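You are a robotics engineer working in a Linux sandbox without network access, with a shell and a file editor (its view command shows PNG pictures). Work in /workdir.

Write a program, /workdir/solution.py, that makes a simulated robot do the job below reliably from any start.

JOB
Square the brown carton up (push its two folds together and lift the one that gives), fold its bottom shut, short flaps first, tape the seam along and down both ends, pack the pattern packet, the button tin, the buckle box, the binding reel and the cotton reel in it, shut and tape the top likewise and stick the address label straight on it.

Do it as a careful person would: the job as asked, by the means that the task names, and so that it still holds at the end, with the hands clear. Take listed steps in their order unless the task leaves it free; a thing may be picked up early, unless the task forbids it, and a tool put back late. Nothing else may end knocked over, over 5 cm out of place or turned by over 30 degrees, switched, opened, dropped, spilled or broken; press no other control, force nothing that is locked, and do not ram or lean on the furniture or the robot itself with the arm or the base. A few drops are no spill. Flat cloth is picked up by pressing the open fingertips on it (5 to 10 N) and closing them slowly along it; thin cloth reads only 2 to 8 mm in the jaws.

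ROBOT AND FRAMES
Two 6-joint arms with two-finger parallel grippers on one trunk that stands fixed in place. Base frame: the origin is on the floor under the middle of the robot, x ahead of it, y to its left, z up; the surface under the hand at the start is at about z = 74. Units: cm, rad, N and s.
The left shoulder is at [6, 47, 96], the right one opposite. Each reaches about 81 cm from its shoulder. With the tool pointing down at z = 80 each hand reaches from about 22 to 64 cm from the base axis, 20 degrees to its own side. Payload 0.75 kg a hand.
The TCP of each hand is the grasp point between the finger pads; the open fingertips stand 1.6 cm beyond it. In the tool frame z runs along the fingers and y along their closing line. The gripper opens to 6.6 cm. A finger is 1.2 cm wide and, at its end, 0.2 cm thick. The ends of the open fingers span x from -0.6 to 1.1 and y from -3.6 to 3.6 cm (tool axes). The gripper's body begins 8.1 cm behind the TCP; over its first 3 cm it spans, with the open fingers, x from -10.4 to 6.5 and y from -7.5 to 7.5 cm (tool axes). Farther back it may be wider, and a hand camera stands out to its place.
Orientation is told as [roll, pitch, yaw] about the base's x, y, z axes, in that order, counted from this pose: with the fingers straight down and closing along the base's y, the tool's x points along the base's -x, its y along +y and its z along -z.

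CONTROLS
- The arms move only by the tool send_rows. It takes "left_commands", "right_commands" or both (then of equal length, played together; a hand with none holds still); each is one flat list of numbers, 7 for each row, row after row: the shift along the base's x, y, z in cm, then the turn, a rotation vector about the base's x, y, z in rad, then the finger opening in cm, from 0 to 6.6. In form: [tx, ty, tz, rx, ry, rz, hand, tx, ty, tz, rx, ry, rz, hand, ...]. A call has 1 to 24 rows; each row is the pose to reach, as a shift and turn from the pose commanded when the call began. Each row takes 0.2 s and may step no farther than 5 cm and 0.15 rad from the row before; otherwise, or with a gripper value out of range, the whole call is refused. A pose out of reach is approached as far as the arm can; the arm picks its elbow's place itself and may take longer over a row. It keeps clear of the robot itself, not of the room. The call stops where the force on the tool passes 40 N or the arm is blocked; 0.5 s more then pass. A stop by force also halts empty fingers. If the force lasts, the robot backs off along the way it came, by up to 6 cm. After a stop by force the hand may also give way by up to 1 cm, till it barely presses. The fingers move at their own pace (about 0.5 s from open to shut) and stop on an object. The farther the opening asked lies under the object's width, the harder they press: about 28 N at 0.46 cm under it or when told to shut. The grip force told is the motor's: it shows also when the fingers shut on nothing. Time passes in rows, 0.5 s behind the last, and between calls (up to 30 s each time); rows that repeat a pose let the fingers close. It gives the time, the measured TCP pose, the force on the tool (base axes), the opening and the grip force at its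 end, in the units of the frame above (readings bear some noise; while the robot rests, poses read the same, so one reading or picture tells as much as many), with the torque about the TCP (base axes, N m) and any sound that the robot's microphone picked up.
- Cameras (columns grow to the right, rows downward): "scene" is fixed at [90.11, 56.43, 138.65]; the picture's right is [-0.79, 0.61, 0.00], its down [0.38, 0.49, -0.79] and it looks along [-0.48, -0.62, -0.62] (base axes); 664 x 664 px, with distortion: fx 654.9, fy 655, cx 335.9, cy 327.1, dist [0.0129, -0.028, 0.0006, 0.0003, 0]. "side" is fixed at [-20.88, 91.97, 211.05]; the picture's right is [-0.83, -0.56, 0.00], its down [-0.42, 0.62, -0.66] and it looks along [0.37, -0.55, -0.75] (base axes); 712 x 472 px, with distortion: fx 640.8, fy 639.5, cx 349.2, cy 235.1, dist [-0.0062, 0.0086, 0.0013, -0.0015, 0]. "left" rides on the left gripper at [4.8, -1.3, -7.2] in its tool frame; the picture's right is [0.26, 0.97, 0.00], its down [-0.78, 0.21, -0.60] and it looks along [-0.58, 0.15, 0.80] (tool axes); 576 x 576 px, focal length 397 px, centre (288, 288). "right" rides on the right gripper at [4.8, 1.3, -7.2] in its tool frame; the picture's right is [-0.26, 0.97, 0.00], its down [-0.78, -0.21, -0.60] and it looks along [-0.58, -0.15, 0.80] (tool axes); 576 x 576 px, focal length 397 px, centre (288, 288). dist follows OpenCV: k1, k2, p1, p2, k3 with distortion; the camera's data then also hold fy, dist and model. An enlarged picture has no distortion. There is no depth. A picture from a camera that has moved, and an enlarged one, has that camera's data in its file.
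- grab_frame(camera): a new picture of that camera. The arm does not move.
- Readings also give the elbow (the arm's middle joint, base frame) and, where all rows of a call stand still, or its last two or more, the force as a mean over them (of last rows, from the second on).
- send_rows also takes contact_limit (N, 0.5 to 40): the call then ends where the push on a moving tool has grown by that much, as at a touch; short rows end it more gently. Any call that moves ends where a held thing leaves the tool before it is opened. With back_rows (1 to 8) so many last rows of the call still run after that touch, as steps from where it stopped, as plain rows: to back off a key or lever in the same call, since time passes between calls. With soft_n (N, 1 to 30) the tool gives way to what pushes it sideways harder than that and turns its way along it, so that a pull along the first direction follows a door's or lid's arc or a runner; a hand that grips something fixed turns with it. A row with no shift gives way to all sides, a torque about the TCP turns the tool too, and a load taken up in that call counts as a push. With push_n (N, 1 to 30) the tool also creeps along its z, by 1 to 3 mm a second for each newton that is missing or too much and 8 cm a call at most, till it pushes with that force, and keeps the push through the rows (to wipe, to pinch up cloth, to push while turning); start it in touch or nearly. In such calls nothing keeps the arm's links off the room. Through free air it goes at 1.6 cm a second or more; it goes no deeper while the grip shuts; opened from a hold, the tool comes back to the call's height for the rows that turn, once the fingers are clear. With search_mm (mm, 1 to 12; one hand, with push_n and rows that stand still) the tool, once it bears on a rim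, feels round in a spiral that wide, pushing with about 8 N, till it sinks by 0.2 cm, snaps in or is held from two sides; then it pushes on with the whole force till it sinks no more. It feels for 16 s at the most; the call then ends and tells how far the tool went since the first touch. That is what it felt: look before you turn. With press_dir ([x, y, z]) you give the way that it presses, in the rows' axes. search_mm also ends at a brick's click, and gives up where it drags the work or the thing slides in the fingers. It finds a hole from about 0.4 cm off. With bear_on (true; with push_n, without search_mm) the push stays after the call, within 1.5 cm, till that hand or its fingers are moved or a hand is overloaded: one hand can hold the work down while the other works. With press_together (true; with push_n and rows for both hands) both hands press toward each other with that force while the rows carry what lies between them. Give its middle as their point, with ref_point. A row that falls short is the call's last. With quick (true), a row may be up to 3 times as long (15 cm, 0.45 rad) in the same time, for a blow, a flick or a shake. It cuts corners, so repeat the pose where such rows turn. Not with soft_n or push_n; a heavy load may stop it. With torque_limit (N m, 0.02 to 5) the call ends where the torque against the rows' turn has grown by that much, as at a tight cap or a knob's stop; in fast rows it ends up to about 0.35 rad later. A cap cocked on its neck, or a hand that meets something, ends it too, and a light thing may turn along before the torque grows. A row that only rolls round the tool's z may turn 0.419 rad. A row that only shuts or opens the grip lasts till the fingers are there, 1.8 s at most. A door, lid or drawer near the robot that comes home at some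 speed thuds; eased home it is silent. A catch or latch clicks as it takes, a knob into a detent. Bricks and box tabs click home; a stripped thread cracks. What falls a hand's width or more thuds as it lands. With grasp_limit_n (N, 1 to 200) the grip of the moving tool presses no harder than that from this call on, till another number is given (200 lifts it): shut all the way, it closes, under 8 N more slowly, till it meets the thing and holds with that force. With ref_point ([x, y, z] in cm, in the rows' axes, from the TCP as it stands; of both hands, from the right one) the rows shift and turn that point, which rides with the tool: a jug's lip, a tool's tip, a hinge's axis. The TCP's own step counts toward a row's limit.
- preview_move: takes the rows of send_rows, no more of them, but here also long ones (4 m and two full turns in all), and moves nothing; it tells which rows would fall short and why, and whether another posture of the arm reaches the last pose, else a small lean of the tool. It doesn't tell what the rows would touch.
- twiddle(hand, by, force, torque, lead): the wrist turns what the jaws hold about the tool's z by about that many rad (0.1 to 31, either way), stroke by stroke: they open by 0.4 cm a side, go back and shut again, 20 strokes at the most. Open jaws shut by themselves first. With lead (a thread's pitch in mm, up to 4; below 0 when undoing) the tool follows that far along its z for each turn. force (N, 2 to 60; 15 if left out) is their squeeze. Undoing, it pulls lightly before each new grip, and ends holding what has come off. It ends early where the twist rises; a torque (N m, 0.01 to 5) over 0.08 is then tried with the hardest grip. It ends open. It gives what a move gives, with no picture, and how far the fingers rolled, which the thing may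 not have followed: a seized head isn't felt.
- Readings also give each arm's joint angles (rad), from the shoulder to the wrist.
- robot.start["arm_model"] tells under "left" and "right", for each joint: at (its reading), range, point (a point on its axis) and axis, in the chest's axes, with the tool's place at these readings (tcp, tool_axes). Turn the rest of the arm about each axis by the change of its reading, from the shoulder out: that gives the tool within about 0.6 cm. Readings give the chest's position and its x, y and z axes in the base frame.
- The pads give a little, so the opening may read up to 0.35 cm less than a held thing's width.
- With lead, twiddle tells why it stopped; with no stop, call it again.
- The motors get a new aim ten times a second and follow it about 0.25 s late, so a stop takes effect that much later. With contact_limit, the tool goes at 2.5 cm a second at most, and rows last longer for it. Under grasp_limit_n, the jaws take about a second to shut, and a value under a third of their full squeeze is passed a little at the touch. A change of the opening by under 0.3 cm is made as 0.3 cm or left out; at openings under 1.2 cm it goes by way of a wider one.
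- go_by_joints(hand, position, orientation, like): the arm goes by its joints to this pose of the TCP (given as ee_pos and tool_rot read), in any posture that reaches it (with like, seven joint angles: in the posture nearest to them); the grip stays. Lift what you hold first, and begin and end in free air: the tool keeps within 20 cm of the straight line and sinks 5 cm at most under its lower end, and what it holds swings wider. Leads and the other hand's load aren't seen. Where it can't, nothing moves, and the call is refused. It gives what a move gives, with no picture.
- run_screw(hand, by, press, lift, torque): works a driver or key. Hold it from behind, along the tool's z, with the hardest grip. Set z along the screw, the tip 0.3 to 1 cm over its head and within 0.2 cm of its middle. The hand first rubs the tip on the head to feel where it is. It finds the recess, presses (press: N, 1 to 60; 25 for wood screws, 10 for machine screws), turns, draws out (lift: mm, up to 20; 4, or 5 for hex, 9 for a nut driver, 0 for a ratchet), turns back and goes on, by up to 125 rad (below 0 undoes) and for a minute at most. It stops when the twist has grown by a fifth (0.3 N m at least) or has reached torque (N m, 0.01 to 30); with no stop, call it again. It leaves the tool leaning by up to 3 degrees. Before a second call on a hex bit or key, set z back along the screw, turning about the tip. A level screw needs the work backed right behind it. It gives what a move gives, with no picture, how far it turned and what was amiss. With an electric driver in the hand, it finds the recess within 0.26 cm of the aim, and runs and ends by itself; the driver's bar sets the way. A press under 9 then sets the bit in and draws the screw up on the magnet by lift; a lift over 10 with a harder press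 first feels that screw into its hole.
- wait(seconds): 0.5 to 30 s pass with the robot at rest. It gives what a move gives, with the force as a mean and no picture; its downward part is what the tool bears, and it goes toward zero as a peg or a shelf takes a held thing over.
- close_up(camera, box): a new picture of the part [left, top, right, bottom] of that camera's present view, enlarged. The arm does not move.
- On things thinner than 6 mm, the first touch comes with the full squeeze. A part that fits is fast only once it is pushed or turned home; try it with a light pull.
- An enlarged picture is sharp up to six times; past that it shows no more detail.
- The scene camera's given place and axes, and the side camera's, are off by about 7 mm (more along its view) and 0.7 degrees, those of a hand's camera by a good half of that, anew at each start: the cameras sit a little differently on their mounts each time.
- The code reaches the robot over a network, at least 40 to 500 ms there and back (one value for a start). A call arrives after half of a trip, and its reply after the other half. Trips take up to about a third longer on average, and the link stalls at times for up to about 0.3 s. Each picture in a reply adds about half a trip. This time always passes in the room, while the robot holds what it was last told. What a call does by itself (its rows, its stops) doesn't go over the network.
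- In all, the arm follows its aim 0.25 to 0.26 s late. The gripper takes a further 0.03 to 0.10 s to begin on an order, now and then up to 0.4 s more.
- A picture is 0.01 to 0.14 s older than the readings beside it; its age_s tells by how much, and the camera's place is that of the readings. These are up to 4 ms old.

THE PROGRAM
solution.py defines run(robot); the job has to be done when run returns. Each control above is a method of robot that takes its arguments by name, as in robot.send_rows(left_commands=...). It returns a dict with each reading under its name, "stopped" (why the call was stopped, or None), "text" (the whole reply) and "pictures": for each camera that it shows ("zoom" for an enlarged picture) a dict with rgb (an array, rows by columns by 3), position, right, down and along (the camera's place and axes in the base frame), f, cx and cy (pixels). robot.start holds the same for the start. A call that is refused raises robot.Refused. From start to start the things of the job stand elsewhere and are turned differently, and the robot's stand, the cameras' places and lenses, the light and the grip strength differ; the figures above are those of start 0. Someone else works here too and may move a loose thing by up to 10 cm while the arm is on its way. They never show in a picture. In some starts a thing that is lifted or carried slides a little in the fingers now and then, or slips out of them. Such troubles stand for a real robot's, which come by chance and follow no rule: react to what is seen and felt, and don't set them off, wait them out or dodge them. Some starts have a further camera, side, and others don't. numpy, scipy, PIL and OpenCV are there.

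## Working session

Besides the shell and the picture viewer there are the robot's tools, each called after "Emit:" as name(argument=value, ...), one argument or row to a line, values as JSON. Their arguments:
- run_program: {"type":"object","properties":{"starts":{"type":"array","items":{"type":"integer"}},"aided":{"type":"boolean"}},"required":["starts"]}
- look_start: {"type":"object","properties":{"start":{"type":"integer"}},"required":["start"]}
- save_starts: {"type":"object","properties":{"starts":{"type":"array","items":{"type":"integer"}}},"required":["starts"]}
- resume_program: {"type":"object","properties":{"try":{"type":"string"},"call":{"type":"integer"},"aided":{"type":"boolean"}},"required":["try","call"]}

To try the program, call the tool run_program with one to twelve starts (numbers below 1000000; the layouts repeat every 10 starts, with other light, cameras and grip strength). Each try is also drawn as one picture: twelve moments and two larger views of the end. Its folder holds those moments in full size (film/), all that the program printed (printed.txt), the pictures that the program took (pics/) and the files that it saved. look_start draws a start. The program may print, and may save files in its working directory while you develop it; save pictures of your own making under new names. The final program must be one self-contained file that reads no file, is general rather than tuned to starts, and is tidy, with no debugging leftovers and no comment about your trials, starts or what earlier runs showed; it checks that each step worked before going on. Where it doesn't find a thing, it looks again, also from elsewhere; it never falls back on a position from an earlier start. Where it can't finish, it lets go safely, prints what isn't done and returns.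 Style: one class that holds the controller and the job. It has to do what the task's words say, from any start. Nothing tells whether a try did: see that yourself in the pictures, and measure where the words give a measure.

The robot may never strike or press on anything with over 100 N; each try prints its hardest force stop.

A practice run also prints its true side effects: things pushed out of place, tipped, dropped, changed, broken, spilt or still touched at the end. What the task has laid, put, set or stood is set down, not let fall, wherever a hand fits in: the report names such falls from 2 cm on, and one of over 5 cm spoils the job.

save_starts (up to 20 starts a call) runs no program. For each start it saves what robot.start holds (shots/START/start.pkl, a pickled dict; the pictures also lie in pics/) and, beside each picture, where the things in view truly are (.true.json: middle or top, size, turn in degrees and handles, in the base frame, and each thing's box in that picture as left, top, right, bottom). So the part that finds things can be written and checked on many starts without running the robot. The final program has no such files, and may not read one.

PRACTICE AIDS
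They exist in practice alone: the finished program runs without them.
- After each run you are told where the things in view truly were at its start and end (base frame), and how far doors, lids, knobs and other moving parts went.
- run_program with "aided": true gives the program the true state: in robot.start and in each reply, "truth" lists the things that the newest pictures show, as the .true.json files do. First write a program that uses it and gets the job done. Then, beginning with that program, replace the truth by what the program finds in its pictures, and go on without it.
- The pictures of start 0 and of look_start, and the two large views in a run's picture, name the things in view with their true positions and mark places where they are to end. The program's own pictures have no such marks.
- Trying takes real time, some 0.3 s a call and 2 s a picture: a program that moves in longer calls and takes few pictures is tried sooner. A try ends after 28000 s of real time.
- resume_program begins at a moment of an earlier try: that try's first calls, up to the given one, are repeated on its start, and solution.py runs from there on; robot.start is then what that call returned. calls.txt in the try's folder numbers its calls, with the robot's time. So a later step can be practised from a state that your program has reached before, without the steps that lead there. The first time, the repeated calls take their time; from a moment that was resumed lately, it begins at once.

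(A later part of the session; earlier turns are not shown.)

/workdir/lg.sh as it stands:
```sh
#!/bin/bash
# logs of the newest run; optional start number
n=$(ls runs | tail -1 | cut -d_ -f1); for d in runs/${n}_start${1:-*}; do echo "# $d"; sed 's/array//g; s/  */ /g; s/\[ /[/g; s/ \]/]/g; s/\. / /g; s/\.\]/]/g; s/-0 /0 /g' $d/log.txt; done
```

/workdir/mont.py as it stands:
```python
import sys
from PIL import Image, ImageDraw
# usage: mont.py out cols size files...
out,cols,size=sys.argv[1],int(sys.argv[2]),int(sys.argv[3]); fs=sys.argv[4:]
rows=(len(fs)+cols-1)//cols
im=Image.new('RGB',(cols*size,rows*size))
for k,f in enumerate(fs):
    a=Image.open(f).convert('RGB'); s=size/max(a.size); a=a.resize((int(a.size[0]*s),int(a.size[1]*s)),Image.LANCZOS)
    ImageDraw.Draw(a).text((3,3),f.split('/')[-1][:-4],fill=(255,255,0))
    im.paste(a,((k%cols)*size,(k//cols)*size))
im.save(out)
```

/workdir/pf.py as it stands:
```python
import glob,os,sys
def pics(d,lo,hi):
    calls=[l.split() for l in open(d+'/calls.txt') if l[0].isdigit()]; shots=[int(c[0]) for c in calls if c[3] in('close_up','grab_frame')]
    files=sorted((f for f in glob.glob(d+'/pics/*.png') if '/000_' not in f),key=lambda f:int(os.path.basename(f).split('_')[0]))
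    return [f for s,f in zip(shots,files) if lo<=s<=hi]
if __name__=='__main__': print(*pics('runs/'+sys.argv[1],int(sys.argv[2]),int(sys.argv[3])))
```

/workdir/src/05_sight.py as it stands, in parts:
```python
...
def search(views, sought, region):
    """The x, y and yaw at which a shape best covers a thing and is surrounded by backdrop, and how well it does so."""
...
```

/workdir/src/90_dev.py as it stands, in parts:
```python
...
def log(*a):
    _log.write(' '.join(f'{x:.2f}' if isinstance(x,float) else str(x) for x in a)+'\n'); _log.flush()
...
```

```bash
cd /workdir && ./lg.sh 193 | cut -c1-200 | sed -n '/fold the bottom/,$p' | tail -48
```

```text
== #80 fold the bottom shut t153 real311
#83 anchor gap 0.22
#85 fit [40.4 1.9 102.9 105.9 -0.8 0 1.1 0.3] v2 0.01 L77 err[0.1 -0.5 0 -0.4 0.8] th=75 C[40.3 2.4 86.6] y103
#89 30 le[-0.1 -0.1 -0.2]F[1 0 4] re[0.2 -0.2 -0.1]F[-6 -11 0] th=88 B[r34] C[40 4.2 86.6] y103
#91 90 le[0.8 0.5 -0.2]F[-1 5 2] re[-0.7 0.6 -0.3]F[6 8 4] th=87 B[b-2 r96] T[f-2] C[40.9 5.1 86.5] y107
#93 over le[0.6 0.3 -0.2]F[0 3 0] re[-0.4 0.5 0.4]F[1 9 10] th=87 B[r128] C[40.7 4.6 86.6] y105
#95 let le[0.3 0.2 -0.3]F[-1 3 2] re[0 -0.1 -0.1]F[1 1 -4] th=87 B[r69] T[f2] C[40.4 4.5 86.7] y104
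#98 fit [40.7 3.9 104.3 93.9 0.4 0.9 -0.8 66] v2 0.02 L80 err[0.3 -0.5 0 -0.2 0.7] th=87 B[r69] T[f2] C[40.4 4.4 86.7] y104
#102 fit [40.8 4 104.3 93.6 -6.4 2 0.4 66] v2 0.02 L75 err[0.3 -0.5 0 -0.2 0.4] th=87 B[r69] T[f2] C[40.6 4.5 86.6] y104
#105 anchor gap 0.22
#107 fit [40.6 3.8 104.2 94.2 -7 2 -2.3 66] v2 0.04 L71 err[0.4 -0.5 -0.3 -0.2 1] th=87 B[r69] T[f2] C[40.2 4.3 86.9] y104
#111 30 le[0.1 0.1 -0.1]F[-7 10 1] re[-0.2 -0.1 -0.3]F[-4 -6 1] th=87 B[l29 r69] T[f2] C[40.5 4.1 86.6] y105
#113 90 le[-0.4 -0.5 0]F[2 -3 4] re[0.7 -0.4 -0.2]F[1 -2 2] th=92 B[l92 r67] C[41.2 4.1 86.6] y101
#115 over le[0 -0.9 0.9]F[4 -10 14] re[0.6 -0.3 -0.2]F[2 -2 3] th=93 B[l127 r67] C[41 4.2 86.6] y101
#117 let le[0.1 0 -0.2]F[-1 -1 -5] re[0.2 -0.1 -0.2]F[0 -2 3] th=87 B[l69 r67] C[40.8 4 86.6] y103
#120 fit [41 3.5 103.3 92.6 -23.3 66 -1 66.5] v2 0.02 L67 err[0.2 -0.5 0.2 0 -0.2] th=87 B[l69 r67] C[40.8 4 86.5] y103
#125 fit [38.6 -5.2 146.5 92.3 -23.3 66 -0.9 66.5] v2 0.00 L71 err[0.1 -0.6 0 -1 -0.7] th=87 B[l69 r67] C[38.5 -4.6 86.6] y147
#130 49 le[0.1 0.5 -0.6]F[-2 7 7] re[0 -0.2 -0.2]F[3 0 9] th=87 B[b47 l94 r100] T[f2] C[38.4 -4.9 86.6] y148
#133 fit [38.5 -5.5 146.9 91.7 48.1 85 -0.9 85] v2 0.00 L66 err[0.1 -0.5 0 -1 -0.7] th=88 B[b48 l91 r89] T[f2] C[38.4 -5 86.6] y148
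#136 near 0.7 le[-0.1 0.2 -0.6]F[1 15 2] re[0.2 -0.5 -0]F[-9 -12 0] th=87 B[f21 b48 l90 r89] T[f2] C[38.7 -5 86.6] y151
#138 near 1.0 le[-0.2 0.1 -0.5]F[1 9 3] re[0.1 -0.4 -0.4]F[-7 -9 4] th=87 B[f57 b48 l90 r89] C[38.5 -5.2 86.6] y150
#140 near 1.2 le[-0.1 0.2 -0.6]F[-2 4 2] re[0.2 -0.2 0.2]F[4 -1 22] th=87 B[f90 b48 l90 r90] C[38.7 -5 86.6] y151
#142 off le[0.1 0 -0.1]F[2 -8 -2] re[0.3 -0.1 0.3]F[3 0 20] th=87 B[f90 b26 l90 r90] C[38.6 -5.1 86.6] y150
#145 far90 le[-0.1 -0.1 0.4]F[-5 5 25] re[0.3 -0.1 0.2]F[0 -3 26] th=87 B[f90 b90 l90 r90] C[38.6 -5.1 86.6] y150
#148 held le[-0.9 -0.8 0.1]F[-8 10 25] re[0 -0.2 -0.1]F[9 4 0] th=87 B[f90 b90 l90 r90] C[38.2 -5.8 86.6] y150
#150 fit [38.4 -5.6 150.1 93.3 91.6 90 79.7 90] v2 0.04 L51 err[0.2 0.2 0 0.3 0.7] th=87 B[f90 b90 l90 r90] T[f6 b-4] C[38.2 -5.8 86.6] y150
== #150 tape the bottom t247 real553
 !! #151 approach:1269 stopped in row 18 (right hand): the force on the tool passed its limit at 49 N (the readin
#154 fit [46.3 -29.4 -63.9 78] v3 0.04 L35 
 !! #156 approach:1269 stopped in row 7 (right hand): the force on the tool passed its limit at 49 N (the reading
#159 fit [46.3 -29.5 -62.6 78] v3 0.05 L37 
 !! #160 take_gun:1278 stopped in row 5 (right hand): the force on the tool passed its limit at 60 N (the reading
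#163 fit [46.2 -29.5 -61.5 78] v3 0.04 L41 
 !! #164 take_gun:1281 stopped in row 5 (right hand): the force on the tool passed its limit at 51 N (the reading
#165 gun gap 0.0 q [0.9 0.5 1.6 -0.8 1.4 -0.8]
 !! #167 take_gun:1289 stopped in row 3 (right hand): the force on the tool passed its limit at 45 N (the reading
#172 fit [46.2 -29.6 -62.2 77.9] v3 0.04 L46 gun err[-2.7 2.9 0.1] tilt 0/0 yaw 7.0
 !! #173 take_gun:1278 stopped in row 4 (right hand): the force on the tool passed its limit at 56 N (the reading
#176 fit [46.3 -29.4 -62.8 77.9] v3 0.04 L47 gun err[-2.8 3 0.1] tilt 0/0 yaw 7.0
 !! #177 take_gun:1281 stopped in row 6 (right hand): the force on the tool passed its limit at 50 N (the reading
#178 gun gap 0.0 q [0.9 0.6 1.6 -0.9 1.3 -0.7]
#185 fit [46.3 -29.6 -62.2 77.9] v3 0.03 L43 gun err[-2.7 2.9 0.1] tilt 0/0 yaw 7.0
#189 fit [46.2 -29.5 -61.6 78] v3 0.06 L28 gun err[-2.8 2.9 0.2] tilt 0/0 yaw 7.0
#191 gun gap 0.0 q [0.8 0.7 1.7 -0.8 1.2 -0.7]
#197 fit [46.2 -29.6 -61.2 77.9] v3 0.03 L43 gun err[-2.6 2.9 0.1] tilt 0/0 yaw 7.0
#201 fit [46.1 -29.6 -59.7 78] v3 0.06 L27 gun err[-2.6 2.9 0.2] tilt 0/0 yaw 7.0
#203 gun gap 0.0 q [0.9 0.7 1.7 -0.8 1.2 -0.7]
TROUBLE tape the bottom RuntimeError("the tape gun's handle is not caught") ['tape:1426', 'take_gun:1291']
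```

```bash
cd /workdir && for d in runs/069_* runs/070_* runs/071_* runs/072_*; do python3 - $d <<'E'
import sys,re
d=sys.argv[1]; L=open(d+'/log.txt').read().split('fold the bottom shut')
if len(L)>1:
    t=L[1]; f=re.search(r'anchor gap.*\n#\d+ fit \[([^]]*)\]',t); a=re.search(r'#\d+ 30 (.*)',t); b=re.search(r'#\d+ 90 (.*)',t); c=re.search(r'#\d+ over (.*)',t)
    s=lambda x:re.sub(r' +',' ',x).replace('[ ','[').replace('. ',' ')
    g=re.search(r'reel gap \S+ (\S+)|packet gap \S+ (\S+)',open(d+'/log.txt').read())
    if a and b: print(d[5:8],d[-3:],s(f[1])[:22],'|',*re.findall(r'th=\d+|r\d+',a[1]),'|',s(b[1]).split(' C[')[0],re.findall(r'y\d+',b[1])[-1],'|',*re.findall(r' ?r\d+',c[1]),g and (g[1] or g[2]))
E
done | sort -t'|' -k1.7,1.7 | cut -c1-160
```

```text
069 130  40 1.8 100 106.1 1.1  | th=89 r36 | le[0.9 0.5 -0.3]F[3 2 3] re[-0.4 0.6 -0.7]F[6 7 3] th=87 B[b-2 r99] y103 | r128 None
069 140  36.3 -2.3 99.2 104.3  | th=90 r32 | le[0.8 0.4 -0.2]F[3 0 1] re[-0.5 0.5 0 ]F[2 4 5] th=87 B[b-2 r92] y102 | r128 None
069 150  36.6 -2.5 100.1 108.4 | th=90 r31 | le[1.1 0.7 -0.2]F[3 3 2] re[-0.4 0.3 1.6]F[-4 -4 15] th=86 B[f-2 b-8 r74] y105 |  r127 None
069 160  36.1 -2.5 99.8 106 0. | th=90 r33 | le[1.7 0.9 -0.2]F[4 5 1] re[-0.7 0.5 1.8]F[-6 -7 19] th=84 B[f-3 b-12 r73] y106 |  r77 None
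070 140  36.1 -2.2 99.8 103.8  | th=89 r33 | le[0.9 0.3 0.1]F[2 1 5] re[-0.6 0.6 0.1]F[2 4 6] th=87 B[b-2 r93] y103 | r130 0.1
070 150  36.3 -2 99.8 109.2 2. | th=89 r34 | le[0.7 0.6 -0.2]F[2 0 2] re[-0.7 0.5 -0 ]F[2 6 5] th=87 B[f-2 b-2 r89] y102 |  r125 0.0
070 180  36.1 -2.4 99.1 105.3  | th=90 r33 | le[0.6 0.5 -0.1]F[1 2 4] re[-0.4 0.5 -0.3]F[2 2 4] th=87 B[f-2 b-2 r95] T[b2] y102 | r128 0.2
071 190  39.2 1.7 99.7 105.8 2 | th=89 r35 | le[1.1 0.7 -0.2]F[2 2 3] re[-0.8 0.5 -0.4]F[6 8 4] th=87 B[f-3 b-2 r98] y101 |  r130 32.9
071 200  36.1 -2.3 99.3 104.8  | th=91 r32 | le[1.7 0.9 -0.2]F[6 0 4] re[-0.9 0.6 1.7]F[-7 -7 20] th=85 B[f-4 b-10 r74] y106 |  r92 None
072 200  36.2 -2.4 100.1 105.3 | th=90 r31 | le[1.8 0.9 0.1]F[7 1 4] re[-0.6 0.6 2.2]F[-6 -6 22] th=80 B[f-4 b-24 r70] y111 |  r73 None
070 171  39.9 1.6 101.9 104.5  | th=93 r30 | le[1 0.7 -0.4]F[1 2 0] re[-0.6 0.5 -0.2]F[5 8 5] th=87 B[f-3 b-2 r96] y106 |  r128 23.4
071 181  39.8 2.1 100.5 106.1  | th=92 r31 | le[0.5 0.3 -0.2]F[1 0 2] re[-0.5 0.3 -0.9]F[6 7 3] th=87 B[f-2 r99] y103 | r128 32.6
072 191  39.9 1.5 100.5 105.9  | th=92 r32 | le[1 0.5 -0.3]F[0 3 1] re[-0.8 0.6 -0.3]F[6 7 5] th=87 B[f-2 b-2 r94] T[f-2] y103 |  r128 32.6
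072 201  39.7 2.2 99.7 105.4 0 | th=95 r26 | le[0.7 0.4 -0.1]F[-1 4 1] re[-0.5 0.1 -0.9]F[6 8 3] th=87 B[f-2 r101] y103 | r128 29.2
069 122  40.4 2.5 97.4 105.5 - | th=90 r31 | le[1.3 0.6 -0.3]F[1 2 1] re[-0.9 0.8 -0.2]F[7 9 6] th=87 B[b-2 r94] y101 | r128 None
070 172  39.8 2.1 99.6 106.9 - | th=91 r29 | le[1.3 0.5 -0.1]F[4 0 3] re[-0.9 0.8 -0 ]F[5 8 4] th=87 B[f-2 b-2 r92] T[f-2] y102 |  r127 33.2
071 182  39.8 2.2 100.9 105.7  | th=91 r30 | le[0.8 0.3 -0 ]F[2 0 2] re[-0.5 0.5 -0.5]F[6 8 3] th=87 B[f-3 r97] T[b2] y103 |  r127 30.5
072 192  39.8 2.4 98.7 106.7 0 | th=96 r28 | le[0.6 0.3 -0.1]F[0 1 3] re[-0.3 0.3 -0.8]F[7 9 2] th=87 B[r100] y101 | r128 32.4
069 153  39.6 1.9 102.1 104 -0 | th=88 r33 | le[0.7 0.5 -0.2]F[2 0 3] re[-0.5 0.5 -0.3]F[6 7 4] th=87 B[b-2 r94] y106 | r128 None
070 173  39.8 2.3 100 105.3 -0 | th=90 r33 | le[0.7 0.4 -0.1]F[1 2 2] re[-0.6 0.4 -0.7]F[5 8 4] th=87 B[f-2 b-2 r95] T[b2] y103 | r128 None
071 183  39.7 2.2 100.7 105 0. | th=92 r32 | le[1 0.5 0 ]F[2 0 3] re[-0.8 0.6 -0.4]F[5 8 5] th=87 B[f-3 b-2 r94] y105 |  r128 26.9
072 193  40.4 1.9 102.9 105.9  | th=88 r34 | le[0.8 0.5 -0.2]F[-1 5 2] re[-0.7 0.6 -0.3]F[6 8 4] th=87 B[b-2 r96] T[f-2] y107 | r128 None
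070 174  39.6 2.2 100.4 106.2  | th=95 r30 | le[0.4 0.3 -0.1]F[2 1 3] re[-0.4 0.3 -0.8]F[7 7 2] th=87 B[f-2 r99] y105 | r128 20.8
071 184  40.1 2.1 100.4 105.5  | th=84 r30 | le[2 1.4 -0.3]F[2 7 4] re[-0.9 0.9 0.6]F[1 5 8] th=87 B[f-3 b-2 r86] y111 | r100 20.8
072 194  39.8 2.1 100.7 106.3  | th=90 r32 | le[0.6 0.2 -0.1]F[1 2 1] re[-0.5 0.4 -0.5]F[6 8 4] th=87 B[b-2 r96] y104 |  r128 32.8
070 175  40 2.1 101.4 107.2 -0 | th=92 r31 | le[0.5 0.4 -0.3]F[0 4 3] re[-0.7 0.5 -0.7]F[7 8 3] th=87 B[b-2 r98] T[b2] y105 | r127 32.9
071 185  39.7 2 100 105.5 -0.7 | th=91 r28 | le[1 0.6 -0.1]F[4 0 3] re[-0.5 0.5 -0.5]F[4 6 6] th=87 B[f-3 b-2 r97] T[f-2] y104 |  r128 33.5
072 195  40 2 98.8 106.5 -0 -0 | th=89 r30 | le[1 0.7 -0.1]F[2 4 2] re[-0.6 0.8 0.4]F[4 6 8] th=87 B[f-2 b-2 r88] T[f-2] y105 | r127 21.4
070 176  39.6 1.9 100.1 104.9  | th=93 r28 | le[0.7 0.6 -0 ]F[2 1 3] re[-0.5 0.5 -0.7]F[6 8 4] th=87 B[f-2 r98] y102 |  r128 0.1
071 176  39.5 1.9 100.5 105.2  | th=93 r30 | le[0.6 0.7 -0.2]F[0 2 2] re[-0.4 0.6 -0.6]F[6 9 4] th=87 B[r98] y103 | r128 33.2
071 186  39.7 1.9 100.9 105.8  | th=88 r32 | le[0.7 0.3 -0.1]F[0 4 1] re[-0.5 0.4 -0.5]F[6 7 5] th=87 B[f-2 b-2 r98] y103 |  r128 33.3
072 196  40.1 1.9 100 106 -0.7 | th=91 r29 | le[1 0.5 -0.2]F[3 -1 3] re[-0.5 0.4 -0.4]F[6 8 4] th=87 B[f-3 b-2 r95] y102 |  r128 32.8
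069 157  39.5 1.4 99.6 105.4 0 | th=95 r28 | le[0.6 0.3 0 ]F[1 3 4] re[-0.5 0.3 -0.8]F[7 8 3] th=87 B[r99] T[b2] y102 | r128 None
070 177  39.3 2 99.9 104.8 1.4 | th=95 r25 | le[0.7 0.4 -0.3]F[3 1 3] re[-0.6 0.5 -0.7]F[5 7 4] th=87 B[r98] y104 | r128 32.8
071 187  40.2 1.6 100.1 104.5  | th=91 r30 | le[0.9 0.5 -0.1]F[1 1 4] re[-0.8 0.6 -0.4]F[5 7 4] th=87 B[f-3 b-2 r95] y103 |  r127 33.1
072 187  39.7 1.7 99.9 104.4 1 | th=96 r24 | le[0.8 0.5 -0.2]F[1 1 2] re[-0.5 0.4 -0.7]F[7 8 4] th=87 B[f-3 r97] y103 |  r128 32.5
072 197  39.7 1 102.5 104.7 2  | th=97 r25 | le[0.7 0.3 -0.1]F[2 2 3] re[-0.5 0.3 -0.7]F[6 8 3] th=90 B[f-2 r101] y105 |  r128 32.5
069 168  40.1 2 101.7 106.3 -1 | th=89 r29 | le[0.6 0.3 -0.3]F[4 0 2] re[-0.8 0.5 -0.6]F[5 8 3] th=87 B[f-2 b-2 r95] T[b2] y105 | r127 None
070 178  40 2.2 99.8 105.8 -0. | th=92 r30 | le[0.9 0.5 -0.1]F[1 3 2] re[-1 0.8 -0.3]F[4 7 5] th=87 B[f-2 b-2 r94] y102 | r127 None
071 188  40.2 1.9 102 105.1 -0 | th=89 r31 | le[0.7 0.3 -0.2]F[2 1 2] re[-0.7 0.5 -0.7]F[5 8 3] th=87 B[f-2 b-2 r97] T[b2] y105 | r128 33.0
072 198  39.9 2.3 99.5 106.2 - | th=90 r33 | le[0.5 0.4 -0.2]F[2 1 3] re[-0.7 0.6 -0.8]F[6 8 2] th=87 B[b-2 r100] y102 | r128 33.0
070 179  40.8 2.3 99.2 105.2 - | th=95 r23 | le[1.1 0.8 0.1]F[2 2 3] re[-0.9 0.6 -0.1]F[4 6 6] th=87 B[f-2 b-2 r94] T[f-2] y105 |  r128 20.6
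071 189  40.2 2.2 99.9 105.2 - | th=88 r32 | le[1 0.4 -0.3]F[3 0 3] re[-0.9 0.6 -0.4]F[4 7 4] th=87 B[f-2 b-2 r96] y104 | r128 24.1
072 199  39.8 1.3 99.6 104.4 - | th=92 r29 | le[0.5 0.5 -0.2]F[0 2 2] re[-0.6 0.4 -0.7]F[6 8 3] th=87 B[r98] T[b2] y102 | r127 24.9
```

```bash
cd /workdir && ./lg.sh 193 | grep -E "gun|calibrated" | head -5; python3 mont.py v/m.png 3 520 runs/072_start193/pics/000_scene.png $(python3 pf.py 072_start193 41 42) $(python3 pf.py 072_start193 152 154)
```

```text
#39 calibrated [43.3 3 89.4] 0.023 [0.4 -0.4 0.2 1 -1.7 2] [0.8 -0.5 0.9 -3.8 -0.9 -0.8] [0.1 0.1]
#41 search tape gun [49 -25.5 -40] 0.53
#43 gaps [43.3 3 89.5] 7.4 -> [42.5 4.6 87.1] 0.0 gun [49 -25.5 -40]
#50 gaps [42.6 4.7 87.2] 0.0 -> [42.6 4.7 87.2] 0.0 gun [49 -25.5 -40]
 !! #160 take_gun:1278 stopped in row 5 (right hand): the force on the tool passed its limit at 60 N (the reading
```

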